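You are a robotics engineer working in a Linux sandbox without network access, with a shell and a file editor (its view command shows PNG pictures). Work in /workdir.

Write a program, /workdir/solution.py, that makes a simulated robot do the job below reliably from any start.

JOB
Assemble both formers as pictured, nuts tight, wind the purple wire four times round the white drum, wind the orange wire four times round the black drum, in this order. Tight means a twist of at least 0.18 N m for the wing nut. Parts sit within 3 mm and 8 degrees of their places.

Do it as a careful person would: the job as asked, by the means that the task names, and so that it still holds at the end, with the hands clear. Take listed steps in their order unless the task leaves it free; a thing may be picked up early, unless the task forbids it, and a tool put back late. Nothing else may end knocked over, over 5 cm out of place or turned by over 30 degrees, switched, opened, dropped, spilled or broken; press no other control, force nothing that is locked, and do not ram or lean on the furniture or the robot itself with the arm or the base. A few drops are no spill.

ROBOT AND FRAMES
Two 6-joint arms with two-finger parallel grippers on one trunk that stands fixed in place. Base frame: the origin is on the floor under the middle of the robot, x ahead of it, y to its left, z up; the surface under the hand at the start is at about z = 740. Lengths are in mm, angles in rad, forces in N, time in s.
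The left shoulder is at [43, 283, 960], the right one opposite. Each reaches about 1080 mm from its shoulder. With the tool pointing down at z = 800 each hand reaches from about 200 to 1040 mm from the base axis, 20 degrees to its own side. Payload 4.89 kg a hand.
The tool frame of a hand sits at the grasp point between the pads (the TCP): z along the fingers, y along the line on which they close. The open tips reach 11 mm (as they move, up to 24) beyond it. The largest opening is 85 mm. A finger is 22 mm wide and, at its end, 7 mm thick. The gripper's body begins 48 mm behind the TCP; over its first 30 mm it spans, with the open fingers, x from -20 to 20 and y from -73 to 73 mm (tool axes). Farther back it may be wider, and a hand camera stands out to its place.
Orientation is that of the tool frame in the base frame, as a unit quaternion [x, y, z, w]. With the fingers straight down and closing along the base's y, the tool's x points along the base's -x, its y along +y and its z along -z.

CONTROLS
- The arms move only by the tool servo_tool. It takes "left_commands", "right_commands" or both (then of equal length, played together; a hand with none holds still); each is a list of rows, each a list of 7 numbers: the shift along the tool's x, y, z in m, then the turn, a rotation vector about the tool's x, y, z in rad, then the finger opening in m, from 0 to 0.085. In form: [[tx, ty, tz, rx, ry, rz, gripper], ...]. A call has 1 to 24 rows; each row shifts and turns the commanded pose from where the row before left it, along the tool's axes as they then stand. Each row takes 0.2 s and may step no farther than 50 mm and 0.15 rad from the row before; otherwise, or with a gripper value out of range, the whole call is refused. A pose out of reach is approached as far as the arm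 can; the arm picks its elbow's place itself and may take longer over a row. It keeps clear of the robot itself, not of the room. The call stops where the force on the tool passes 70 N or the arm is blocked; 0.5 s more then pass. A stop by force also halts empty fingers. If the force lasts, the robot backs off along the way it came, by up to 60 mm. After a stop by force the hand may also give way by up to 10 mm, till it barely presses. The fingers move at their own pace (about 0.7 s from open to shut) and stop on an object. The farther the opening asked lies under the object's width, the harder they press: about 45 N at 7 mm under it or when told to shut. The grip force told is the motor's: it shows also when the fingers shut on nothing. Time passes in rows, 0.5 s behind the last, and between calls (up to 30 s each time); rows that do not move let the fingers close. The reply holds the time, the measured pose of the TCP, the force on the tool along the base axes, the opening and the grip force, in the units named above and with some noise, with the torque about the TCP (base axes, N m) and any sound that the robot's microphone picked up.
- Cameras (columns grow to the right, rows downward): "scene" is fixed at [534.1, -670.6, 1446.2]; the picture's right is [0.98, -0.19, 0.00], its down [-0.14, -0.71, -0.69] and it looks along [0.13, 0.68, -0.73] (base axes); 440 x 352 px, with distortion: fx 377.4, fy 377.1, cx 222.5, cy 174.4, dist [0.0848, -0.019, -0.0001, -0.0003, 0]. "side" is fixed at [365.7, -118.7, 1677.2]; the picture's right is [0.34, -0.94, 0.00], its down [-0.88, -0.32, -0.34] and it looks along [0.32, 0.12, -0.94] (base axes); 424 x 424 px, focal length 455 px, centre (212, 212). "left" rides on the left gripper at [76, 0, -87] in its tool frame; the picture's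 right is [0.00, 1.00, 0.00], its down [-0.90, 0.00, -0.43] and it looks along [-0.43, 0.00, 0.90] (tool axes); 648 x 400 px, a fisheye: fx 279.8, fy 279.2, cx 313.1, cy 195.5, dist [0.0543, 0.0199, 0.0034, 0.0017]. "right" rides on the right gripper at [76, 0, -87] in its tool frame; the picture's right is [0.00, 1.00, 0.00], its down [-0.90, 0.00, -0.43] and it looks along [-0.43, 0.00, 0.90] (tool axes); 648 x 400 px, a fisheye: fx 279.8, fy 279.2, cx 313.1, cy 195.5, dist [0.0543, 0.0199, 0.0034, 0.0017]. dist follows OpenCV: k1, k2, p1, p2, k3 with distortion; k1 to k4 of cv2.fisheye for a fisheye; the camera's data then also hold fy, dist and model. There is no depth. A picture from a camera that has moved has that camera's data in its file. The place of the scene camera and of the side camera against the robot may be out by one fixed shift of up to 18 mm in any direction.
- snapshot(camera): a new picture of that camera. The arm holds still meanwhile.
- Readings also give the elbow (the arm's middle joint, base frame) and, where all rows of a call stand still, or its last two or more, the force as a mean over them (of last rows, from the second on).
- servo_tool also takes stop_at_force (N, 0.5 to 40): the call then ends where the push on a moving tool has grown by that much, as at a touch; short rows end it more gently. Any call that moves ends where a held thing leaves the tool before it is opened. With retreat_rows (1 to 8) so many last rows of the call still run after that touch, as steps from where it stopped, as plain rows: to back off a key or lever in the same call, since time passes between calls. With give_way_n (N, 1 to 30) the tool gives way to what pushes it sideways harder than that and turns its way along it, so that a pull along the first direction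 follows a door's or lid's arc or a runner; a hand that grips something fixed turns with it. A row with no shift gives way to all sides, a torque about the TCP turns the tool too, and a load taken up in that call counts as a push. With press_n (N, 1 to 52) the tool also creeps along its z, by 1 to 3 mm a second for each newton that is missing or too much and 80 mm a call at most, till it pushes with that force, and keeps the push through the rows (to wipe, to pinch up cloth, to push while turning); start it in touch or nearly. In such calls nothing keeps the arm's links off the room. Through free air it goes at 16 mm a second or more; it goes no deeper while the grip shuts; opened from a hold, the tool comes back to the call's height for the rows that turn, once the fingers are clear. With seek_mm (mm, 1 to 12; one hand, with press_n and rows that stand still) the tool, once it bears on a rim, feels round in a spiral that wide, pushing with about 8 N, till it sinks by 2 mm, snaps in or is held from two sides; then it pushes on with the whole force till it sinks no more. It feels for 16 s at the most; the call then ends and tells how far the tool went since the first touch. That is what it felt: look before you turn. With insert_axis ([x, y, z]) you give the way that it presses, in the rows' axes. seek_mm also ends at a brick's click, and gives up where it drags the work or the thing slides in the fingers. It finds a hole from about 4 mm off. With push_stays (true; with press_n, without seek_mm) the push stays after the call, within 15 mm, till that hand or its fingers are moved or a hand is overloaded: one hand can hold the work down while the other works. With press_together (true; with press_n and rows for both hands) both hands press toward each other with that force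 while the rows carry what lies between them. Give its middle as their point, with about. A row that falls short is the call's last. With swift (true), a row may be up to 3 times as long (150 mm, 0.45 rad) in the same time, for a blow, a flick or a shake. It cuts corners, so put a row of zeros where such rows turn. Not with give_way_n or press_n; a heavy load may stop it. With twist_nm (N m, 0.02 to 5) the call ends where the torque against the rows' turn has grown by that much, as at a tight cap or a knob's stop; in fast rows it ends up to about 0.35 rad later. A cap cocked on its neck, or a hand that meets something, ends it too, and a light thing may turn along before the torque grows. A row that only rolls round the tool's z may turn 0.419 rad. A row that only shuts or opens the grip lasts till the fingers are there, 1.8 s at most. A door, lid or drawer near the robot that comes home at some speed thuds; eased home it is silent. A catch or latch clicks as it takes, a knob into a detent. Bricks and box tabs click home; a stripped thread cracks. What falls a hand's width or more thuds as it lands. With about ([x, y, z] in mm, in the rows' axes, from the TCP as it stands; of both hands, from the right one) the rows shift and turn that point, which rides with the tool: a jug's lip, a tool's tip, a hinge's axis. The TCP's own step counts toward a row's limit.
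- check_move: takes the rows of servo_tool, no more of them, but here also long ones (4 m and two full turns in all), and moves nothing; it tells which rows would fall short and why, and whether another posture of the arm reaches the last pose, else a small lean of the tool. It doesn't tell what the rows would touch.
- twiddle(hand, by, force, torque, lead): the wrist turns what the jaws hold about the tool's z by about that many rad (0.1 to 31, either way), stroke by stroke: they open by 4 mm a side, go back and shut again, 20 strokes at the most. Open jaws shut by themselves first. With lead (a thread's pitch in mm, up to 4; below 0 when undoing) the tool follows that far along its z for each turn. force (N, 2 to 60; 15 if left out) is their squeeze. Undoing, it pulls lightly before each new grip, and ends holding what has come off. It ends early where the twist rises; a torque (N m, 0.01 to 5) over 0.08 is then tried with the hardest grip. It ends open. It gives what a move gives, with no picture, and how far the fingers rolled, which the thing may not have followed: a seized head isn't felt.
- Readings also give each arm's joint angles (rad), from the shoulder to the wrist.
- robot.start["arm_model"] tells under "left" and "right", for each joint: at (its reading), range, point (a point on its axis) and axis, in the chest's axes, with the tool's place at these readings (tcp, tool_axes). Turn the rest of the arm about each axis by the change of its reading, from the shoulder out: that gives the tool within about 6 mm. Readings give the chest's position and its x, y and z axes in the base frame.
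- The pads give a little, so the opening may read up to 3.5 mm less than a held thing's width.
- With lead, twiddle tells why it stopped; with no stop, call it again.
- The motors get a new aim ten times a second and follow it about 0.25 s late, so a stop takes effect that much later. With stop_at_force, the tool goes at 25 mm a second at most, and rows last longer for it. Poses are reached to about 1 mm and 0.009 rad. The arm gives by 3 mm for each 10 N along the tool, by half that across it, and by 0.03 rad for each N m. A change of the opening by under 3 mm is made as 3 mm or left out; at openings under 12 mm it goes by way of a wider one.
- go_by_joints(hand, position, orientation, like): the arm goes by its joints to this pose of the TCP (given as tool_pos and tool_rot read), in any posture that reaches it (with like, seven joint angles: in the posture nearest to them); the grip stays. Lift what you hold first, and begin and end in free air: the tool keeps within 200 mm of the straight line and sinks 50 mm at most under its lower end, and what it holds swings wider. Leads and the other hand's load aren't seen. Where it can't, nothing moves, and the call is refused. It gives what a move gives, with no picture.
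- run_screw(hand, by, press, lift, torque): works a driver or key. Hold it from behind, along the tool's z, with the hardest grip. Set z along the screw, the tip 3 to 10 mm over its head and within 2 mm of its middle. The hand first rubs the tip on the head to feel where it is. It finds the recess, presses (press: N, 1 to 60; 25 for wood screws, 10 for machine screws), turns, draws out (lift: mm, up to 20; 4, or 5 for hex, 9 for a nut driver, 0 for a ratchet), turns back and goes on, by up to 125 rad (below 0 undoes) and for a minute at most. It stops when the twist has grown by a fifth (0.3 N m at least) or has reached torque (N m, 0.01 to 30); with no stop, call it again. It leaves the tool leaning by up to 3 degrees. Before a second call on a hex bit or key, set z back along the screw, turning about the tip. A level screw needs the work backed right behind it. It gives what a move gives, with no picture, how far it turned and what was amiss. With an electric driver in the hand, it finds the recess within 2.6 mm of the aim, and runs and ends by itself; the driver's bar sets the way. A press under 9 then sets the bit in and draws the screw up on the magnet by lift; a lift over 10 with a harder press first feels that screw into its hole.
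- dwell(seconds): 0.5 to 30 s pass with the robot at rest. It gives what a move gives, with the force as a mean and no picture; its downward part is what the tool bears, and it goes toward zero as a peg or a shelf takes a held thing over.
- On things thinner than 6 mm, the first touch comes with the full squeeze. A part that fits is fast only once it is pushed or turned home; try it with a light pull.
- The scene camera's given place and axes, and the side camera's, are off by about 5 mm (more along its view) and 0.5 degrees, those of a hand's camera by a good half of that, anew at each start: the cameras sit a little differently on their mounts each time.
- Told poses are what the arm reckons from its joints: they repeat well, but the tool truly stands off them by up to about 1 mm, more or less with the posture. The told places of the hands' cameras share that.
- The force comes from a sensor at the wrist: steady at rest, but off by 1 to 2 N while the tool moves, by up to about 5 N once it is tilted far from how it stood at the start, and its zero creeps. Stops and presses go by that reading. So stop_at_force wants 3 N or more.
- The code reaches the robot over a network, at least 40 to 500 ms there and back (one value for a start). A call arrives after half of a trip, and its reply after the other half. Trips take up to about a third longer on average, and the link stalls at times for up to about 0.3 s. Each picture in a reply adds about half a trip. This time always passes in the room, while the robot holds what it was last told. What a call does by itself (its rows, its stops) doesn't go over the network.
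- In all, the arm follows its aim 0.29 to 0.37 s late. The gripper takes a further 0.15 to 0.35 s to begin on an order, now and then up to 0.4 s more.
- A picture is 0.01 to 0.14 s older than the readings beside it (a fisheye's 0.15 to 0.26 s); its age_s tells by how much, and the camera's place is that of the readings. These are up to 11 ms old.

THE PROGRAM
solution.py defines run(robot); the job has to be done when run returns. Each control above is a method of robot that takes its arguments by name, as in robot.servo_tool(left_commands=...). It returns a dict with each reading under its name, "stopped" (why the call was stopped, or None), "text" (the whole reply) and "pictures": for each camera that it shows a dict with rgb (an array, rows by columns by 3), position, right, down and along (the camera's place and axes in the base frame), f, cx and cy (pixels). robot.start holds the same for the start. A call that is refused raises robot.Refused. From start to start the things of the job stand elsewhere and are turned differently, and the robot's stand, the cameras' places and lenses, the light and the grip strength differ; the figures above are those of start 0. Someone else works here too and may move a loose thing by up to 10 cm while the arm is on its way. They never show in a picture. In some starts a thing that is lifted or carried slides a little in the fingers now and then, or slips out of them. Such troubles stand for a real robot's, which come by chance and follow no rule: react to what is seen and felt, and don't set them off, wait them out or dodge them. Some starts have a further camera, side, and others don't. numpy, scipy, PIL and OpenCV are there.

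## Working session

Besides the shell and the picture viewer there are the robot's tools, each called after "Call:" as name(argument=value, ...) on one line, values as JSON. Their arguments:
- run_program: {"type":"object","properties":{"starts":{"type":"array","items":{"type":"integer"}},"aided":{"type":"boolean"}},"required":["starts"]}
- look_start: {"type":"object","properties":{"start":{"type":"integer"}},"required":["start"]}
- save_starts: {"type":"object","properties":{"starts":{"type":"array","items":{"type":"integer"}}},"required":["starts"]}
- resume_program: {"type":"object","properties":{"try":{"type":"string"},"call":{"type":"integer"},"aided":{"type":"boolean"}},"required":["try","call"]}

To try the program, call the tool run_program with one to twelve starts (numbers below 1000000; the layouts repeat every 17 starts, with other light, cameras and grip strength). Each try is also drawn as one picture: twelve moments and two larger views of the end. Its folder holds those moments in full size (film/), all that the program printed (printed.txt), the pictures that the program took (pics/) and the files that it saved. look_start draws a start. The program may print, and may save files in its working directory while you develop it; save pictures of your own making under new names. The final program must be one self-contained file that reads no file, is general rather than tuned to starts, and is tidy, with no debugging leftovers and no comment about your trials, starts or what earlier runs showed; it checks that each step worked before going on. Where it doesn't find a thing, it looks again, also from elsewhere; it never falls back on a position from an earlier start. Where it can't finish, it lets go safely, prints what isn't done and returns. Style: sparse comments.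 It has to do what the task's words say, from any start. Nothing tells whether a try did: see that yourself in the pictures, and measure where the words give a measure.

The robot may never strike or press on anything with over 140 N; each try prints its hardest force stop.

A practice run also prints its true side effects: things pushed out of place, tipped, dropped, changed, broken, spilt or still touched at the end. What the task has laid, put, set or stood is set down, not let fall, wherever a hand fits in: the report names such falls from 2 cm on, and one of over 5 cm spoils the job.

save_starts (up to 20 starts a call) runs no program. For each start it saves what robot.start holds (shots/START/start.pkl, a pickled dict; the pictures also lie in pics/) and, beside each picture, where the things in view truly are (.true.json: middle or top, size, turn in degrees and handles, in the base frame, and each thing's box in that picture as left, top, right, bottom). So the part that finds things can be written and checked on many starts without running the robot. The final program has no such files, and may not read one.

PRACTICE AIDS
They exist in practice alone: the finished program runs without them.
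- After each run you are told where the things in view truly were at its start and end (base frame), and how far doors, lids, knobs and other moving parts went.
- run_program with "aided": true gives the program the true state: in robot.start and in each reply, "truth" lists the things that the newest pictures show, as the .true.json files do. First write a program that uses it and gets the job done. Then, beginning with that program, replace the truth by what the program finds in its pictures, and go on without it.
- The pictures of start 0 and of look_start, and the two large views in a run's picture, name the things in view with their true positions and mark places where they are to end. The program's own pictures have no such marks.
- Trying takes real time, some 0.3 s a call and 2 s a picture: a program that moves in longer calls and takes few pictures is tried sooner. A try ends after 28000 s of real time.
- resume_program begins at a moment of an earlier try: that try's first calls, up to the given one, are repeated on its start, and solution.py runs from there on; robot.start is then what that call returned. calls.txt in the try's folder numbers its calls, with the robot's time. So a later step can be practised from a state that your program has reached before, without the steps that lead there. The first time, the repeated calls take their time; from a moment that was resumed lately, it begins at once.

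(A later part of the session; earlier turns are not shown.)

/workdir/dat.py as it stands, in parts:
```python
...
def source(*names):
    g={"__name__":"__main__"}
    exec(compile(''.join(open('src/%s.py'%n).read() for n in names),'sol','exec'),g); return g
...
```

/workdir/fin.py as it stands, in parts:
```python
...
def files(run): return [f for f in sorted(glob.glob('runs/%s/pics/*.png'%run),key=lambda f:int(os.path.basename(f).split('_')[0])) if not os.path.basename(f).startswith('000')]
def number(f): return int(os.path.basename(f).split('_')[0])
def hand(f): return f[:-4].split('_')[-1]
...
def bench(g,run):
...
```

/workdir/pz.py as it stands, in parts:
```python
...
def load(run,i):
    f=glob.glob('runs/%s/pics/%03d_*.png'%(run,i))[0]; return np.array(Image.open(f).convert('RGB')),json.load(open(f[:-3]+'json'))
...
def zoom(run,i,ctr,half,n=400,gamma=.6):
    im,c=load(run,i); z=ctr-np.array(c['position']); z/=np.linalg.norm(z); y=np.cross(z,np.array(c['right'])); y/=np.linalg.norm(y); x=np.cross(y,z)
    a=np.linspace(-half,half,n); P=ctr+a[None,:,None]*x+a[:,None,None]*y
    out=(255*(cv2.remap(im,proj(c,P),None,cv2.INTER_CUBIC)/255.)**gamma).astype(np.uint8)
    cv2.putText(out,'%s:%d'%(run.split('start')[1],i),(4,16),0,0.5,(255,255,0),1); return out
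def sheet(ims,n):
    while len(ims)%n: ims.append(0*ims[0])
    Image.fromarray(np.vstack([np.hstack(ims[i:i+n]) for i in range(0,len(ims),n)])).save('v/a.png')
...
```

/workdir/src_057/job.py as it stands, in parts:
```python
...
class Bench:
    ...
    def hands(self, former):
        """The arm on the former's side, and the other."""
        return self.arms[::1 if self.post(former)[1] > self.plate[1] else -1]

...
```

```bash
cd /workdir && sed -n 1,420p src/job.py
```

```text
def hand_points(opening):
    """Points on the fingers, the gripper's body and its camera, in the tool frame."""
    g, tip = opening / 2, tip_reach(opening)
    depths = np.concatenate([np.arange(0, 48, 6.0), np.arange(48, 220, 10.0)])
    half_x = np.interp(depths, [0, 30, 38, 90, 130], [11, 11, 20, 22, 40])
    half_y = np.interp(depths, [0, 19, 36, 44, 60, 85, 130], [g + 7.5, g + 14, g + 18, g + 32, g + 38, 74, 45])
    points = [(x, s * y, tip - d) for d, hx, hy in zip(depths, half_x, half_y) for x in (-hx, 0, hx) for s in (-1, 1)
              for y in ((g, hy) if d < 65 else (0, hy / 2, hy))]
    points += [(x, y, z) for x, z in ((40, -70), (70, -68), (98, -80), (98, -115)) for y in (-25, 0, 25)]
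    return np.array(points, float)


@dataclass(eq=False)
class Part:
    kind: Kind
    pose: np.ndarray

    def outline(self):
        rims = [circle(x, y, radius, z, 0, 8.0) for x, y, radius in self.kind.discs for z in (0, self.kind.height)]
        return placed(np.vstack(rims), self.pose)[:, :3]


@dataclass(eq=False)
class Former:
    """Its post stands at the plate's +y or -y end. The hand has to go round by turns to leave four on its drum."""
    name: str
    end: float
    drum: Kind
    wire: str
    colour: tuple
    turns: float
    mounted: list


@dataclass(eq=False)
class Grasp:
    arm: Arm
    hover: np.ndarray
    start: np.ndarray
    pos: np.ndarray
    yaw: float
    lean: np.ndarray
    opening: float
    width: float
    usual: bool
    direct: bool


class Hold:
    """How a part sits in a hand."""

    def __init__(self, arm, kind, pose):
        self.arm, self.kind = arm, kind
        self.offset, self.turn = (arm.pos - pose[:3]) @ axes_of(pose), axes_of(pose).T @ arm.rot

    def pose(self):
        axes = self.arm.rot @ self.turn.T
        return pose_of(self.arm.pos - axes @ self.offset, axes)

    def tool(self, foot, yaw):
        """The tool's position, yaw and lean with the part upright at that place."""
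        pos = foot + about_z(yaw) @ self.offset
        return (pos, *self.arm.split(pos, about_z(yaw) @ self.turn))


class Bench:
    """What is known of the things on the table, and the ways to learn it."""

    def __init__(self, robot):
        self.arms = [Arm(robot, 'left'), Arm(robot, 'right')]
        self.formers = [Former('large', 1, WHITE, 'purple', PURPLE, 4.39, []),
                        Former('small', -1, BLACK, 'orange', ORANGE, 4.48, [])]
        self.plates, self.parts, self.misses = {}, [], []
        self.table, self.leaflet, self.searches = 740.0, FAR_OFF, 0

    @property
    def floor(self):
        return self.table + TRAVEL

    @property
    def plate(self):
        return self.plates[self.arms[0]]

    def post(self, former, plate=None):
        plate = self.plate if plate is None else plate
        return plate[:3] + former.end * POST_OFFSET * heading(plate[3] + PI / 2)

    def hands(self, former):
        """The arm on the former's side, and the other."""
        return self.arms[::1 if self.post(former)[1] > self.plate[1] else -1]

    def ground(self, points):
        x, y = np.moveaxis(np.abs((points - self.plate[:3]) @ about_z(self.plate[3]))[..., :2], -1, 0)
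        level = np.where((x < PLATE_HALF[0]) & (y < PLATE_HALF[1]), PLATE_TOP, 0.0)
        return self.table + np.where(np.hypot(x, y - POST_OFFSET) < FLANGE_RADIUS, FLANGE_TOP, level)

    def from_leaflet(self, points):
        """How far points lie before or beside the leaflet, which leans back."""
        x, y, z = (points - at(self.leaflet, self.table)).T
        return np.maximum(0.5 * z - x, np.abs(y) - LEAFLET_WIDTH / 2 - 10)

    def clearance(self, points, but=None, plate=True):
        """The least distance from points to the things on the table."""
        discs = []
        for former in self.formers:
            heights = [(FLANGE_RADIUS, FLANGE_TOP), (9, STUD_TOP)]
            heights += [(43 if kind is STAR else 27, kind.seat + kind.height) for kind in former.mounted]
            discs += [(*self.post(former)[:2], radius, self.table + top) for radius, top in heights]
        for part in self.parts:
            if part is not but:
                top, turn = part.pose[2] + part.kind.height, about_z(part.pose[3])[:2, :2]
                discs += [(*(part.pose[:2] + turn @ (x, y)), radius, top) for x, y, radius in part.kind.discs]
        discs = np.array(discs)
        beside = np.linalg.norm(points[:, None, :2] - discs[:, :2], axis=2) - discs[:, 2]
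        least = np.maximum(beside, points[:, 2:] - discs[:, 3]).min()
        if plate:
            local = (points - self.plate[:3]) @ about_z(self.plate[3])
            least = min(least, (np.abs(local) - [*PLATE_HALF, PLATE_TOP]).max(1).min())
        return min(least, self.from_leaflet(points).min())

    def room(self, pos, yaw, lean, opening, **options):
        return self.clearance(pos + hand_points(opening) @ attitude(yaw, lean).T, **options)

    def park(self, arm):
        home = np.array([430.0, 430.0 * arm.side, self.table + 280])
        if np.linalg.norm(arm.pos - home) > 10:
            arm.travel(home, 0.0, (0, 0), self.floor)

    def bring(self, arm, pos, yaw, lean, opening=None):
        """Takes a hand to a pose over the things, with the other out of its way."""
        self.park(self.arms[arm is self.arms[0]])
        arm.travel(pos, yaw, lean, self.floor, opening)

    def looks(self, arm, aims):
        """Pictures for those aims (target, distance, yaw, lean) that the arm can take."""
        views = []
        for target, *rest in aims:
            pose = arm.viewpoint(at(target, self.table), *rest)
            if pose is not None:
                self.bring(arm, *pose, 85.0)
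                views.append(arm.look())
        return views

    def wide_aims(self, arm, spots=((130, 140), (-80, 110)), yaw=0.0):
        return [(self.plates[arm][:2] + (x, y * arm.side), 360, yaw) for x, y in spots]

    def calibrate(self, arm):
        """Finds the plate, and from several views of it how the hand's camera sits on its mount."""
        views, plate = [], None
        for x, y in ((680, 80), (800, 250), (560, 200), (800, -50)):
            views += self.looks(arm, [((x, y * arm.side), 430, 0.0)])
            plate = find_plate(views, self.table)
            if plate is not None:
                break
        else:
            raise Trouble('the plate was not found')
        self.plates[arm] = plate
        near = plate[:2] + (0, 75 * arm.side)
        pan = arm.pan(near)
        stances = ((0, 0, 240), (-1.9, -0.3, 270), (-0.6, 0.4, 240), (1.0, -0.3, 270), (2.4, 0.2, 240))
        aims = [(near, distance, pan + turn, tilt * heading(pan + turn)[:2]) for turn, tilt, distance in stances]
        views += self.looks(arm, self.wide_aims(arm) + aims)
        spread = np.array([20, 20, 3, 0.1, 0, 0])
        plate, share, error = fit(views, red, plate_outline, plate, spread, (9, 5, 3, 1.5, 1), np.zeros(6))
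        if share < 0.5:
            raise Trouble('the plate was not seen well enough')
        colours, seen = views[0].sample(plan(plate, (150, 330), 5.0, plate[2]))
        self.plates[arm], arm.camera_error, arm.table_colour = plate, error, np.median(colours[seen], 0)
        for view in views:
            view.correct(error)
            view.balance(arm.table_colour)
        return views

    def survey(self):
        views = [view for arm in self.arms for view in self.calibrate(arm)]
        self.table = np.mean([plate[2] for plate in self.plates.values()])
        self.leaflet = find_leaflet(views, self.plate)
        self.parts = self.scan(views, self.plate[:2] + (30, 0), (260, 480), 0.45)

    def search(self):
        """Takes stock of the loose parts anew, from more places and each time with the cameras turned another way."""
        views, turn = [], (0.0, 0.6, -0.6)[self.searches % 3]
        self.searches += 1
        for arm in sorted(self.arms, key=lambda arm: arm.pos[2]):
            aims = self.wide_aims(arm, ((130, 140), (-80, 110), (-80, 300), (170, 300)), turn * arm.side)
            middle = self.plates[arm][:2]
            views += self.looks(arm, aims + [(middle, 300, arm.pan(middle) + turn * arm.side)])
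        self.parts = self.scan(views, self.plate[:2] + (40, 0), (300, 560), 0.42, fallen=True)

    def scan(self, views, centre, half, least, fallen=False):
        """The loose parts that the views show; with fallen, also those that lie tilted, toppled or on a star."""
        parts = []
        for sort in STANDING:
            missing = sum(sort in (former.drum, STAR, NUT) and sort not in former.mounted for former in self.formers)
            found = []
            for kind in STANDING + LYING * fallen:
                if kind.sort is sort and len(self.apart([item for item in found if item[0] > 0.3], parts)) < missing:
                    grids = [plan(centre, half, kind.cell, self.table)]
                    grids[0][..., 2] = self.ground(grids[0])
                    if fallen and sort is NUT:
                        grids += [plan(self.post(former), (65, 65), kind.cell, self.table + NUT.seat)
                                  for former in self.formers if former.mounted[-1:] == [STAR]]
                    hits = [hit for grid in grids for hit in find_parts(views, kind, grid, least, tilted=fallen)]
                    for merit, pose in hits:
                        misses = sum(np.linalg.norm(pose[:2] - place) < 12 for place in self.misses * fallen)
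                        found.append((merit * 0.7**misses, Part(kind, pose)))
            parts += self.apart(found, parts)[:missing]
        return parts

    def apart(self, found, others):
        """Of parts with their merits, the best first, those that share their place with nothing else."""
        parts = []
        for _, part in sorted(found, key=lambda item: -item[0]):
            places = [self.post(former) for former in self.formers if part.kind is not SLANTING_STAR]
            places += [other.pose[:3] for other in others + parts]
            distances = [np.linalg.norm((part.pose[:3] - place)[:2]) for place in places]
            if min(distances, default=np.inf) > 15 and self.from_leaflet(part.pose[:3]) > -10:
                parts.append(part)
        return parts

    def look_closely(self, arm, part):
        """Updates the part and its neighbours from one picture; False if the part is not in it."""
        view = arm.look()
        fresh, stale = self.scan([view], part.pose, (135, 135), 0.62), list(self.parts)
        if part.kind.upright or part.pose[2] > self.ground(part.pose[:3]) + 1.5 or part.pose[4:].any():
            pose, share = refine([view], part.kind, part.pose, (4, 2.5, 1.5))
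            if share > 0.4:
                part.pose = pose
                return True
        pairs = [(np.linalg.norm((new.pose - old.pose)[:2]), new, old)
                 for new, old in product(fresh, stale) if new.kind is old.kind]
        for distance, new, old in sorted(pairs, key=lambda pair: pair[0]):
            if distance < 130 and new in fresh and old in stale:
                old.pose = new.pose
                fresh.remove(new)
                stale.remove(old)
        self.parts += fresh
        return part not in stale


class Assembly:
    """Puts the parts on the posts."""

    def __init__(self, bench):
        self.bench, self.hold, self.load, self.tried = bench, None, None, []

    def grasps(self, part, former, arms):
        """The ways to take a part, with their costs. A direct grasp also serves to mount it."""
        bench, kind = self.bench, part.kind
        foot, axes = part.pose[:3], axes_of(part.pose)
        askew, slanting = np.hypot(*part.pose[4:]) > 0.04, kind is SLANTING_STAR
        ways = [(grip, *way) for grip in kind.grips for way in product(grip.turns, grip.tilts, grip.heels)]
        for arm, (grip, k, tilt, heel) in product(arms, ways):
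            width, usual = grip.width, grip is kind.grips[0]
            rise = max(grip.place[2], 0 if slanting else 1.0 + 2 * askew + 11 * np.sin(abs(tilt)))
            rot = axes @ about_z(k * PI / 12) @ attitude(0.0, (tilt, heel))
            pos = foot + axes @ at(grip.place, rise) - tip_reach(width) * rot[:, 2]
            start, (yaw, lean) = pos + 25 * (-rot[:, 2] if slanting else UP), arm.split(pos, rot)
            hover = arm.near(at(start, max(bench.floor, start[2])), yaw, lean)
            if np.linalg.norm(lean) > 0.9 or not (arm.reaches(hover, yaw, lean) and arm.reaches(start, yaw, lean)):
                continue
            post = bench.post(former)
            direct = (usual and tilt == 0 and k % 6 == 0 and not (askew or kind.upright)
                      and arm.reaches(at(post, bench.floor + 15), arm.pan(post)))
            cost = 0.3 * abs(yaw - arm.pan(foot)) + (1.5 * (arm is not bench.hands(former)[0]) if direct else 3)
            if slanting:
                cost += 6 * np.linalg.norm(lean) + (10 if usual else 3) * abs(tilt) + 2 * (not usual)
            elif kind.upright:
                best_tilt = 0.0 if kind.upright is NUT else 0.38
                cost += 6 * (not usual) + 2 * (k % 6 > 0) + 10 * abs(heel) + 4 * abs(tilt - best_tilt)
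            else:
                cost += 10 * abs(tilt) + 2 * (kind is STAR and not usual)
            cost += sum(3 for old in self.tried if np.linalg.norm(old.pos - pos) < 6 and abs(old.yaw - yaw) < 0.2)
            for opening, extra in ((width + kind.opening - kind.width, 0.0), (width + 7, 0.7)):
                room = min(bench.room(p, yaw, lean, opening, but=part, plate=slanting or foot[2] < bench.table + 7)
                           for p in (pos, (start + hover) / 2))
                if room > 0.8 and pos[2] + (hand_points(opening) @ rot[2]).min() > bench.table:
                    grasp = Grasp(arm, hover, start, pos, yaw, lean, opening, width, usual, direct)
                    yield cost + extra - min(room, 5), grasp

    def best_grasp(self, part, former, arms):
        options = list(self.grasps(part, former, arms))
        if not options:
            self.bench.parts.remove(part)
            raise Trouble('no hand can take the %s' % part.kind.name)
        return min(options, key=lambda option: option[0])[1]

    def choose(self, kind, former):
        bench = self.bench
        if not any(part.kind.sort is kind for part in bench.parts):
            bench.search()
        parts = [part for part in bench.parts if part.kind.sort is kind]
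        if not parts:
            raise Trouble('no %s was found' % kind.name)
        side = bench.hands(former)[0].side
        parts.sort(key=lambda part: -side * part.pose[1] - 500 * (part.pose[2] > bench.table + 4))
        return next((part for part in parts if any(self.grasps(part, former, bench.arms))), parts[0])

    def take(self, part, former):
        bench = self.bench
        bench.misses.append(part.pose[:2])
        for _ in range(4):
            grasp, before = self.best_grasp(part, former, bench.arms), part.pose
            arm = grasp.arm
            bench.bring(arm, grasp.hover, grasp.yaw, grasp.lean, 85.0)
            if not bench.look_closely(arm, part):
                bench.parts.remove(part)
                raise Trouble('the %s is not where it was' % part.kind.name)
            if np.linalg.norm((part.pose - before)[:2]) < 8:
                break
        grasp = self.best_grasp(part, former, [arm])
        self.tried.append(grasp)
        arm.move(grasp.hover, grasp.yaw, grasp.lean, grasp.opening, within=1.5)
        way = [(pos, grasp.yaw, grasp.lean) for pos in (grasp.start, grasp.pos)]
        if not arm.follow(way, 6.0, stop_at_force=5):
            raise Trouble('the fingers met something on their way to the %s' % part.kind.name)
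        if np.linalg.norm(arm.pos - grasp.pos) > 1.2:
            arm.move(grasp.pos, grasp.yaw, grasp.lean, within=1.0)
        arm.grip(grasp.width - SQUEEZE)
        if abs(arm.gap - grasp.width) > 3.5:
            arm.grip(grasp.opening)
            raise Trouble('the %s was not gripped well' % part.kind.name)
        bench.parts.remove(part)
        self.tried, bench.misses = [], []
        self.hold, self.load = self.hold_of(part, grasp), (part.outline() - arm.pos) @ arm.rot
        return grasp

    def hold_of(self, part, grasp):
        """A part that the hand cannot turn level counts as level once it is far enough over to fall that way."""
        arm, kind = grasp.arm, part.kind
        if kind is SLANTING_STAR:
            axes = axes_of(part.pose)
            slant = max(0.0, np.arccos(min(1.0, -axes[:, 2] @ arm.rot[:, 2])) - 0.6)
            level = Rotation.from_rotvec(slant * arm.rot[:, 1]).as_matrix() @ axes
            foot = part.pose[:3] + level[:, 2] * ((part.outline() - part.pose[:3]) @ level[:, 2]).min()
            return Hold(arm, STAR, pose_of(foot, level))
        if kind.upright and grasp.usual:
            pose = np.array([*part.pose[:3], grasp.yaw + PI, 0, 1.0 + 0.5 * grasp.lean @ heading(grasp.yaw)[:2]])
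            to_foot = 16 if kind.upright is NUT else 22.5
            pose[:3] += to_foot * heading(grasp.yaw) - kind.height / 2 * axes_of(pose)[:, 0]
            return Hold(arm, kind.upright, pose)
        return Hold(arm, kind, part.pose)

    def carry(self, pos, yaw, lean):
        """Carries the held part to a pose, no higher than the things on the table require."""
        bench, arm = self.bench, self.hold.arm
        body = np.vstack([hand_points(arm.gap), self.load])
        loose = bench.table + 10 + max([20] + [part.kind.height for part in bench.parts])
        steps = int(max(np.linalg.norm(pos - arm.pos) / 30, abs(yaw - arm.yaw) / 0.27)) + 2
        way = list(zip(*(np.linspace(a, b, steps) for a, b in zip((arm.pos, arm.yaw, arm.lean), (pos, yaw, lean)))))
        heights = []
        for point, *bearing in way:
            points = at(point, 0) + body @ attitude(*bearing).T
            top = max(bench.floor, bench.table + STUD_TOP + 14 - points[:, 2].min())
            levels = np.arange(loose - points[:, 2].min(), top, 6.0)
            heights.append(next((z for z in levels if bench.clearance(points + z * UP) > 12), top))
        heights = ndimage.maximum_filter1d(heights, 3).clip([arm.pos[2]] + [0] * (steps - 2) + [pos[2]])
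        way = [(arm.near(at(point, z), *bearing), *bearing) for (point, *bearing), z in zip(way, heights)]
        if not arm.follow(way, 32.0):
            raise Trouble('the %s hand was stopped: %s' % (arm.name, arm.stopped))
        arm.move(pos, yaw, lean)

    def look_in_hand(self):
        """Measures how the part sits in the fingers, and gives the picture. A slide must fit clearly better."""
        arm, kind = self.hold.arm, self.hold.kind
        view, expected = arm.look(), self.hold.pose()
        pose, share = refine([view], kind, expected, (2.5, 1.5, 0.7))
        if kind is NUT:
            pose = (pose + expected) / 2
        fits = [(pose, share)]
        for sunk in (0, 5):
            start = expected - [0, 0, sunk, 0, 0, 0]
            pose, share = refine([view], kind, start, (3, 2, 1, 0.7), (4, 4, 4, 0.1, 0.15, 0.15))
            fits.append((pose, share - 0.17))
        pose, share = max(fits, key=lambda item: item[1])
        if share > 0.4:
            self.hold = Hold(arm, kind, pose)
        return view

    def best_stand(self, feet, yaws, opening, prefer=0.0):
        """Of the places and yaws given, the handiest for the held part: its foot and its yaw."""
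        bench, hold, options = self.bench, self.hold, []
        arm = hold.arm
        for rank, foot in enumerate(feet):
            for part_yaw in yaws:
                pos, yaw, lean = hold.tool(foot, part_yaw)
                if arm.reaches(pos, yaw, lean) and arm.reaches(at(pos, bench.floor), yaw, lean):
                    room = bench.room(pos, yaw, lean, opening, plate=False)
                    options.append((-min(room, 6) + abs(yaw - arm.pan(pos) - prefer) + 0.2 * rank, foot, part_yaw))
        if not options:
            raise Trouble('the %s hand cannot bring the %s there' % (arm.name, hold.kind.name))
        return min(options, key=lambda option: option[0])[1:]

    def let_go(self, opening):
        arm, self.hold = self.hold.arm, None
        arm.grip(opening)
        arm.rise(self.bench.floor)

    def set_down(self, taker):
        """Stands the held part on the plate's middle, or else beside the plate, within the taker's reach."""
        bench, arm, kind = self.bench, self.hold.arm, self.hold.kind
        plate, opening = bench.plates[arm], min(arm.gap + 14, 85.0)
        spots = [(0, 0), (-14, 8), (-20, 16), (-30, 16),
                 (-100, 0), (-100, 60), (-100, -60), (-140, 0), (110, 0), (110, 90)]
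        feet = [plate[:3] + (x, y * taker.side, 0) for x, y in spots]
        feet = [at(foot, bench.ground(foot)) for foot in feet]
        size = max(np.hypot(x, y) + radius for x, y, radius in kind.discs)
        rim = circle(0, 0, size, 2, 0, 8.0)[:, :3]
        feet = [foot for foot in feet if taker.reaches(at(foot, bench.floor + 10), taker.pan(foot))
                and bench.clearance(foot + rim, plate=foot[2] < bench.table + 4) > 2]
        foot, yaw = self.best_stand(feet, plate[3] + np.arange(12) * PI / 6, opening)
        pos, *bearing = self.hold.tool(foot, yaw)
        self.carry(pos + 22 * UP, *bearing)
        if arm.lower(pos[2] + 8, step=4.0):
            arm.lower(pos[2] - 12, force=3.0, step=2.0)
        bench.parts.append(Part(kind, np.array([*foot, yaw, 0, 0])))
        self.let_go(opening)
```

```bash
cd /workdir && sed -n 420,820p src/job.py; ls -d src_057; ls src_057
```

```text
    def over_post(self, former, yaw):
        """Centres the held part just over the stud, and gives the post's place as this hand sees it."""
        bench, arm = self.bench, self.hold.arm
        plate = bench.plates[arm]
        above = (STUD_TOP + 8) * UP
        self.carry(*self.hold.tool(bench.post(former, plate) + above, yaw))
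        view = self.look_in_hand()
        seen, share, _ = fit([view], red, plate_outline, plate, np.array([2, 2, 0, 0.002, 0, 0]), (2.5, 1.5, 1))
        post = bench.post(former, seen if share > 0.4 and np.linalg.norm(seen - plate) < 3 else plate)
        arm.move(*self.hold.tool(post + above, yaw), within=0.9)
        return post

    def slide_on(self, foot):
        """Lowers the held part until its foot is there, feeling for the hole where it bears on the post."""
        arm = self.hold.arm
        goal = foot[2] + arm.pos[2] - self.hold.pose()[2]
        for _ in range(3):
            arm.lower(goal - 4, step=4.0)
            bearing = arm.pos[2]
            if bearing < goal + 2:
                break
            arm.play(arm.still(3), press_n=10, seek_mm=3, insert_axis=list(-UP @ arm.rot))
            if arm.pos[2] > bearing - 4:
                break
        return arm.pos[2] < goal + 6.5 and np.linalg.norm((self.hold.pose()[:3] - foot)[:2]) < 4.5

    def put_on(self, former):
        bench, kind = self.bench, self.hold.kind
        plate = bench.plates[self.hold.arm]
        yaws = plate[3] + (np.arange(24) * PI / 12 if kind is NUT else np.arange(4) * PI / 2)
        yaw = self.best_stand([bench.post(former) + kind.seat * UP], yaws, kind.opening, PI / 2 * (kind is NUT))[1]
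        for nudge in (0.0, 0.03, -0.03):
            post = self.over_post(former, yaw + nudge)
            if self.slide_on(post + (NUT_START if kind is NUT else kind.seat) * UP):
                break
        else:
            raise Trouble('the %s would not go on the post' % kind.name)
        if kind is NUT:
            self.screw(self.hold.arm, post, NUT_START)
        else:
            self.let_go(kind.opening)

    def start_thread(self, arm):
        """Half a turn under a light push. Gives the stud's axis, and whether the thread stands a light pull."""
        before, down = arm.pos, -UP @ arm.rot
        rows = [[*(down * (PITCH / 2 + 1.2) / 24000), *(down * PI / 24), arm.opening / 1000]] * 24
        arm.play(rows, about=[(self.hold.pose()[:3] - arm.pos) @ arm.rot[:, 0], 0, 0])
        axis, height = (before + arm.pos) / 2, arm.pos[2]
        caught = not arm.lower(height + 5, force=6.0, step=2.5)
        if not caught:
            arm.lower(height - 3, force=4.0, step=2.5)
        return axis, caught

    def regrip(self, arm, axis, foot, yaw):
        arm.opening = 50.0
        arm.play(arm.still(1) + arm.roll(arm.yaw - yaw, 0.4))
        arm.move(at(axis, foot + 28.5), yaw, (0, 0), within=1.2)
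        zero = arm.twist
        arm.grip(NUT.width - SQUEEZE)
        if abs(arm.gap - NUT.width) > 3.5:
            arm.grip(50.0)
            raise Trouble('the nut was not found on the stud')
        self.hold = Hold(arm, NUT, np.array([*at(axis, foot), yaw, 0, 0]))
        return zero

    def stroke(self, arm, zero, pace):
        """Half a turn of the nut, in small steps once it bears; True if it is tight."""
        end, torque = arm.yaw - PI, 0.0
        while arm.yaw > end + 0.05 or (torque > 0.12 and arm.yaw > end - 1.0):
            if torque > 0.12 or not arm.play(arm.roll(arm.yaw - end, pace), twist_nm=0.14):
                arm.play(arm.roll(0.09, pace) + arm.still(3))
            torque = arm.twist - zero
            if torque > TIGHT:
                return True
        return False

    def screw(self, arm, post, height):
        """Turns the held nut, which stands at that height on the stud, until it is tight, and lets it go."""
        start = arm.yaw
        for _ in range(4):
            axis, caught = self.start_thread(arm) if height > NUT.seat + 3 else (arm.pos, True)
            if caught:
                break
            if self.hold.pose()[2] > post[2] + NUT_START + 2.5:
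                raise Trouble('the nut sits askew on the stud')
            self.regrip(arm, axis, post[2] + height, start)
        else:
            raise Trouble('the nut did not catch on the thread')
        try:
            for half_turns in range(1, 18):
                free = max(height - NUT.seat - half_turns * PITCH / 2, 0.0)
                zero = self.regrip(arm, axis, post[2] + NUT.seat + free, start)
                if self.stroke(arm, zero, 0.4 if free > 1.5 else 0.14):
                    return
            raise Trouble('the nut did not get tight')
        finally:
            self.let_go(50.0)

    def resume_screwing(self, arm, former, pose):
        post = self.bench.post(former, self.bench.plates[arm])
        yaw = arm.pan(post) + PI / 2 + wrap(pose[3] - arm.pan(post) - PI / 2, PI)
        arm.move(arm.pos, yaw, (0, 0), 50.0)
        self.regrip(arm, pose[:2], pose[2], yaw)
        self.screw(arm, post, pose[2] - post[2])

    def on_post(self, arm, kind, former):
        """The pose in which a picture from above shows the part on the post, or None."""
        bench = self.bench
        post, yaw = bench.post(former, bench.plates[arm]), bench.plates[arm][3]
        for turn in (0.0, 1.2 * np.sign(arm.pan(post) - arm.yaw)):
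            bench.bring(arm, at(post, bench.floor), arm.yaw + turn, (0, 0), min(kind.opening + 18, 85.0))
            view, fits = arm.look(), []
            for height in (kind.seat, NUT_START if kind is NUT else SHOULDER):
                pose = np.array([*post + height * UP, yaw, 0, 0])
                if kind is NUT:
                    pose[3] = wing_yaw([view], pose)
                shift, tilt = (3, 0.1) if height > kind.seat and kind is not NUT else (1, 0)
                seen, share = refine([view], kind, pose, (1.5 + shift, 1.5, 1), (shift, shift, 3, 0.1, tilt, tilt))
                fits.append((share * (np.abs(seen - pose)[:3].max() < 4.5), seen))
            share, seen = max(fits, key=lambda item: item[0])
            if share > 0.42:
                return seen
        return None

    def fetch(self, kind, former):
        """Takes a part in a grasp that serves to mount it, by way of the plate if need be."""
        for _ in range(5):
            if self.take(self.choose(kind, former), former).direct:
                return
            self.set_down(self.bench.hands(former)[0])
        raise Trouble('the %s could not be taken the right way' % kind.name)

    def mount(self, kind, former):
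        bench, arm, seen = self.bench, None, None
        for _ in range(14):
            try:
                if seen is None:
                    self.fetch(kind, former)
                    self.put_on(former)
                else:
                    self.resume_screwing(arm, former, seen)
                finished = True
            except Trouble as trouble:
                print('Trying again:', trouble)
                finished = False
                self.recover(former)
            arm = next((arm for arm in bench.arms if np.linalg.norm((arm.pos - bench.post(former))[:2]) < 30), None)
            seen = arm and self.on_post(arm, kind, former)
            if seen is not None and seen[2] < bench.table + kind.seat + 4.5 and (finished or kind is not NUT):
                former.mounted.append(kind)
                return
            if seen is not None and kind is not NUT:
                bench.parts.append(Part(kind, seen))
                seen = None
        raise Trouble('the %s could not be put on the %s former' % (kind.name, former.name))

    def recover(self, former):
        """Leaves both hands empty and above the things."""
        for arm in self.bench.arms:
            arm.rest()
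            arm.rise(self.bench.floor)
        if self.holding():
            try:
                self.set_down(self.bench.hands(former)[0])
            except Trouble as trouble:
                print('Trying again:', trouble)
        if self.holding():
            self.hold.arm.lower(self.bench.table)
            self.let_go(min(self.hold.arm.gap + 14, 85.0))
            self.bench.parts.clear()
        if self.hold is not None or len(self.tried) > 1:
            self.bench.parts.clear()
        self.hold = None

    def holding(self):
        return self.hold is not None and self.hold.arm.gap > self.hold.arm.opening + 2.5


class Winding:
    """Winds one wire. The far hand lifts it and offers its end to the near hand, which carries the end round."""

    def __init__(self, bench, former):
        self.bench, self.former = bench, former
        self.winder, self.helper = bench.hands(former)
        self.side = self.winder.side
        self.post = bench.post(former, bench.plates[self.winder])
        self.meeting, self.offer_yaw = self.post + (-153, -60 * self.side, 100), -rad(68) * self.side
        self.turn, self.snags, self.lean = 0.0, [], np.zeros(2)

    def pinch_pose(self, arm, line, back):
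        way = line[back // 2 + 6] - line[back // 2 - 6]
        pan = arm.pan(line[back // 2])
        return at(line[back // 2], self.bench.table + 28), pan + wrap(np.arctan2(way[1], way[0]) - pan)

    def line_near(self, view, centre, half):
        """The wire from that end, of those free to be taken, which is nearest to the centre."""
        lines = wire_ends(view, self.former.colour, plan(centre, half, 1.0, self.bench.table + 1))
        lines = [line for line in lines if self.bench.clearance(line[:1]) > 5
                 and self.bench.room(*self.pinch_pose(self.winder, line, STUB), (0, 0), 14.0) > 3]
        return min(lines, key=lambda line: np.linalg.norm((line[0] - centre)[:2]), default=None)

    def find_end(self):
        for x, y, distance in ((-60, 80, 380), (-130, 0, 300), (0, 200, 400)):
            for view in self.bench.looks(self.winder, [(self.post[:2] + (x, y * self.side), distance, 0.0)]):
                line = self.line_near(view, self.post + (-130, 0, 0), (260, 400))
                if line is not None:
                    return line
        raise Trouble('no end of the %s wire was found' % self.former.wire)

    def pinch(self, arm, line, back):
        """Takes the wire off the table, that far back from its end."""
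        bench = self.bench
        for _ in range(3):
            pos, yaw = self.pinch_pose(arm, line, back)
            bench.bring(arm, arm.near(at(pos, bench.table + 120), yaw, (0, 0)), yaw, (0, 0), 85.0)
            before, line = line, self.line_near(arm.look(), line[0], (170, 170))
            if line is None or len(line) < back // 2 + 7:
                raise Trouble('the end of the %s wire is not where it was' % self.former.wire)
            if np.linalg.norm(line[0] - before[0]) < 10:
                break
        else:
            raise Trouble('the end of the %s wire was not seen twice in one place' % self.former.wire)
        pos, yaw = self.pinch_pose(arm, line, back)
        if bench.room(pos, yaw, (0, 0), 14.0) < 3:
            raise Trouble('there is no room to take the %s wire' % self.former.wire)
        arm.move(arm.near(at(pos, bench.table + 120), yaw, (0, 0)), yaw, (0, 0), 14.0)
        if not arm.follow([(pos + 14 * UP, yaw, (0, 0))], 6.0, stop_at_force=6):
            raise Trouble('the fingers met something on their way to the %s wire' % self.former.wire)
        arm.move(pos + 14 * UP, yaw, (0, 0), within=1.0)
        if not arm.lower(pos[2] + 2) or arm.lower(pos[2] - 9, force=3.0, step=1.0):
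            raise Trouble('the table was not felt where the wire lies')
        arm.follow([(arm.pos - 1.5 * UP, arm.yaw, arm.lean)])
        arm.grip(0.0)

    def draw_closer(self, line):
        """The near hand drags the end to where the far hand reaches it."""
        arm = self.winder
        self.pinch(arm, line, 2 * STUB)
        shift = -50 * heading(arm.yaw)
        arm.follow([(arm.pos + 2 * UP, arm.yaw, arm.lean), (arm.pos + 2 * UP + shift, arm.yaw, arm.lean)], 10.0)
        arm.grip(20.0)

    def end_in_reach(self):
        for _ in range(4):
            line = self.find_end()
            if self.helper.reaches(*self.pinch_pose(self.helper, line, STUB)):
                return line
            if len(line) > STUB + 7:
                self.draw_closer(line)
        raise Trouble('the end of the %s wire is out of reach' % self.former.wire)

    def offer(self, line):
        arm, yaw = self.helper, self.offer_yaw
        self.pinch(arm, line, STUB)
        goal = self.meeting + 23 * UP
        halfway = (arm.pos + goal) / 2, (2 * arm.yaw + yaw) / 3, (0, 0)
        if not arm.follow([halfway, (goal, yaw, (0, 0))], 20.0):
            raise Trouble('the %s hand was stopped: %s' % (arm.name, arm.stopped))
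        arm.move(goal, yaw, (0, 0), within=1.5)
        if not shows_wire(arm.look(), self.former.colour, self.meeting - 24 * heading(yaw), 10):
            raise Trouble('the end of the %s wire does not stick out of the fingers' % self.former.wire)

    def take_over(self):
        """The near hand takes the offered end deep between its pads. A tug on the far hand shows that it has it."""
        winder, helper, yaw = self.winder, self.helper, self.offer_yaw
        way, lean = heading(yaw), rad(62) * heading(yaw)[:2]
        winder.move(self.meeting - 210 * way + 80 * UP, yaw, 0.8 * lean, 30.0, within=10.0)
        winder.move(self.meeting - 100 * way + 10 * UP, yaw, lean)
        for height in (4, -8, 16, -20):
            winder.move(self.meeting - 42 * way + height * UP, yaw, lean, within=1.5)
            winder.grip(0.0)
            helper.rest()
            slack = helper.force
            winder.move(winder.pos - 4 * way)
            helper.rest()
            if (slack - helper.force) @ way > 1.5:
                helper.grip(25.0)
                helper.move(helper.pos + 80 * UP)
                return self.bench.park(helper)
            winder.grip(30.0)
        winder.move(self.meeting - 210 * way + 80 * UP, yaw, 0.8 * lean, within=10.0)
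        helper.lower(self.bench.table + 30)
        raise Trouble('the end of the %s wire was not caught' % self.former.wire)

    def orbit(self, turn):
        """The hand's pose. It leads the wire upwards so that the turns lie apart, and rolls along in the last one."""
        last = self.former.turns
        radius = np.interp(turn, [0, 0.3, last - 0.4, last], [104, 92, 92, 80])
        height = np.interp(turn, [0, 0.9, last], [58, 76, 80])
        yaw = self.winder.pan(self.post) + self.side * max(-2.7, 2.7 + 2 * PI * (turn - last))
        return self.post + radius * heading(PI + 2 * PI * turn * self.side) + height * UP, yaw, self.lean

    def advance(self, by, rows):
        """Carries the end on by a part of a turn, or back; False if the wire pulls too hard."""
        arm = self.winder
        poses = [self.orbit(turn) for turn in self.turn + np.linspace(0, by, rows + 1)]
        poses[0][0][2] = arm.pos[2]
        if not arm.play(arm.rows_through(poses, 42.0)):
            raise Trouble('the %s hand was stopped: %s' % (arm.name, arm.stopped))
        self.turn += by
        return np.linalg.norm(arm.force) < 18

    def wind_to(self, goal):
        """The turns on the drum slide as the wire is drawn in. Where they bind, easing off frees them."""
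        while self.turn < goal - 1e-6:
            by, rows = (0.5, 16) if self.turn < 1.5 else (1 / 16, 8 if self.snags else 4)
            if not self.advance(min(by, goal - self.turn), rows):
                self.snags.append(self.turn)
                if sum(turn > self.turn - 0.03 for turn in self.snags) > 12:
                    raise Trouble('the %s wire does not slide round the drum' % self.former.wire)
                self.advance(-(2 + (len(self.snags) - 1) % 3) / 16, 6)

    def check_lead(self):
        arm = self.winder
        view = arm.look()
        if np.linalg.norm(arm.force) < 4 and not shows_wire(view, self.former.colour, arm.pos + 27 * arm.rot[:, 2], 35):
            raise Trouble('the %s wire is not in the fingers' % self.former.wire)

    def carry_round(self):
        arm, outward = self.winder, self.winder.outward(self.post)
        leans = [tilt * outward for tilt in np.arange(0, 0.4, 0.04)]
        far = self.post + at(96 * outward, 80)
        self.lean = next((lean for lean in leans if arm.reaches(far, arm.pan(far), lean)), leans[-1])
        self.turn = 0.06
        start = self.orbit(self.turn)
        arm.follow([(self.post + (-123, -50 * self.side, 110), arm.yaw, self.lean), start], 30.0)
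        arm.move(*start)
        for goal in (1.08, 2.08, 3.08):
            self.wind_to(goal)
            self.check_lead()
        self.wind_to(self.former.turns)

    def let_go(self):
        """Opens the near hand low down, and lifts it only as the wire comes off the fingers."""
        arm = self.winder
        low = at(arm.pos, self.bench.table + 52)
        high = arm.near(at(low, self.bench.floor + 30), arm.yaw, arm.lean)
        for opening, pull in ((14, 4), (60, 4), (80, 4), (80, 5), (80, 7), (80, 10), (80, 15)):
            arm.move(low)
            arm.grip(opening)
            arm.grip(14.0)
            if arm.follow([(high, arm.yaw, arm.lean)], 5.0, stop_at_force=pull):
                return
        raise Trouble('the %s wire hangs on the fingers' % self.former.wire)

    def check_coil(self):
        """Checks that the wire still lies round the drum with the hand clear."""
        pan, radius = self.winder.pan(self.post), self.former.drum.width / 2 + 2
        for yaw in (pan, pan - 0.9, pan + 0.9):
            for view in self.bench.looks(self.winder, [(self.post[:2], 260, yaw, 0.5 * heading(yaw)[:2])]):
                if shows_wire(view, self.former.colour, self.post - radius * heading(yaw) + 32 * UP, 16):
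                    return
        raise Trouble('the %s wire is not seen on its drum' % self.former.wire)

    def take_up(self):
        for _ in range(5):
            try:
                self.offer(self.end_in_reach())
                return self.take_over()
            except Trouble as trouble:
                print('Trying again:', trouble)
                for arm in self.bench.arms:
                    arm.rest()
                    arm.grip(max(arm.opening, 24.0))
                    arm.rise(self.bench.floor)
        raise Trouble('the %s wire could not be taken up' % self.former.wire)

    def run(self):
        self.take_up()
        try:
            self.carry_round()
        finally:
            self.let_go()
        self.check_coil()


def run(robot):
    bench = Bench(robot)
    assembly = Assembly(bench)
    steps = [('finding the parts', bench.survey)]
    for kinds in ((WHITE, BLACK), (STAR, STAR), (NUT, NUT)):
        steps += [('the %s of the %s former' % (kind.name, former.name), partial(assembly.mount, kind, former))
                  for kind, former in zip(kinds, bench.formers)]
    steps += [('winding the %s wire' % former.wire, lambda former=former: Winding(bench, former).run())
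              for former in bench.formers]
    for index, (_, step) in enumerate(steps):
        try:
            step()
        except Exception as trouble:
            print('Stopped:', trouble)
            print('Not done:', '; '.join(name for name, _ in steps[index:]))
            break
    endings = [partial(assembly.recover, bench.formers[0])] * assembly.holding()
    for ending in endings + [partial(bench.park, arm) for arm in bench.arms]:
        try:
            ending()
        except (Trouble, robot.Refused) as trouble:
            print('The hands may not be clear:', trouble)
src_057
core.py
dev.py
job.py
vision.py
```

```bash
cd /workdir && ls runs | tail -12; for r in runs/057_*; do echo $r; ls $r | tr '\n' ' '; ls $r/pics | sort -n | tail -9 | tr '\n' ' '; echo; cat $r/printed.txt | head -20; done
```

```text
055_start21
055_start24
056_start234
057_start1023
057_start2044
057_start3065
057_start340
057_start4086
057_start5109
057_start6130
057_start7151
058_start2044
runs/057_start1023
calls.txt film film.png pics printed.txt solution.py 462_left.png 482_right.json 482_right.png 494_right.json 494_right.png 516_right.json 516_right.png 548_right.json 548_right.png 
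Trying again: the nut was not gripped well
runs/057_start2044
calls.txt film film.png pics printed.txt solution.py 678_right.png 681_right.json 681_right.png 684_right.json 684_right.png 687_right.json 687_right.png 690_right.json 690_right.png 
Trying again: what the right hand held slipped out
Trying again: what the right hand held slipped out
Trying again: what the right hand held slipped out
Trying again: what the right hand held slipped out
Trying again: no black drum was found
Trying again: no black drum was found
Trying again: what the right hand held slipped out
Trying again: no black drum was found
Trying again: no black drum was found
Trying again: no black drum was found
Trying again: no black drum was found
Trying again: no black drum was found
Trying again: no black drum was found
Trying again: no black drum was found
Trying again: no black drum was found
Stopped: the black drum could not be put on the small former
Not done: the black drum of the small former; the star of the large former; the star of the small former; the nut of the large former; the nut of the small former; winding the purple wire; winding the orange wire
runs/057_start3065
calls.txt film film.png pics printed.txt solution.py 618_left.png 638_right.json 638_right.png 649_right.json 649_right.png 670_right.json 670_right.png 703_right.json 703_right.png 
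Trying again: what the left hand held slipped out
Trying again: what the left hand held slipped out
Trying again: what the left hand held slipped out
runs/057_start340
calls.txt film film.png pics printed.txt solution.py 456_left.png 474_right.json 474_right.png 485_right.json 485_right.png 511_right.json 511_right.png 548_right.json 548_right.png 
runs/057_start4086
calls.txt film film.png pics printed.txt solution.py 494_left.png 513_right.json 513_right.png 525_right.json 525_right.png 543_right.json 543_right.png 575_right.json 575_right.png 
runs/057_start5109
calls.txt film film.png pics printed.txt solution.py 538_left.png 557_right.json 557_right.png 568_right.json 568_right.png 587_right.json 587_right.png 619_right.json 619_right.png 
Trying again: what the left hand held slipped out
runs/057_start6130
calls.txt film film.png pics printed.txt solution.py 485_left.png 504_right.json 504_right.png 515_right.json 515_right.png 537_right.json 537_right.png 570_right.json 570_right.png 
Trying again: the black drum was not gripped well
runs/057_start7151
calls.txt film film.png pics printed.txt solution.py 474_left.png 492_right.json 492_right.png 503_right.json 503_right.png 525_right.json 525_right.png 558_right.json 558_right.png 
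Trying again: the nut was not found on the stud
```

```bash
cd /workdir && cat > coil.py <<'E'
"""coil.py RUN...: the check views of both coils"""
import sys
from fin import *
from pz import zoom,sheet
g=source('core','vision','job'); ims=[]
for run in sys.argv[1:]:
    b=bench(g,run); F=files(run)
    for former in b.formers:
        post=b.post(former); arm=b.hands(former)[0]; best=None
        for f in F[40 if len(F)>60 else 16:]:
            if hand(f)!=arm.name: continue
            c=json.load(open(f[:-3]+'json')); d=post-np.array(c['position'])
            if abs(np.linalg.norm(d)-260)<8 and best is None and number(f)>0.6*number(F[-1]): best=f
        ims.append(zoom(run,number(best),post+(0,0,42),62,n=380) if best else np.zeros((380,380,3),np.uint8))
sheet(ims,4)
E
python coil.py 057_start340 057_start1023 057_start3065 057_start4086 && cp v/a.png v/c1.png && python coil.py 057_start5109 057_start6130 057_start7151 && cp v/a.png v/c2.png
```

```text
(no output)
```

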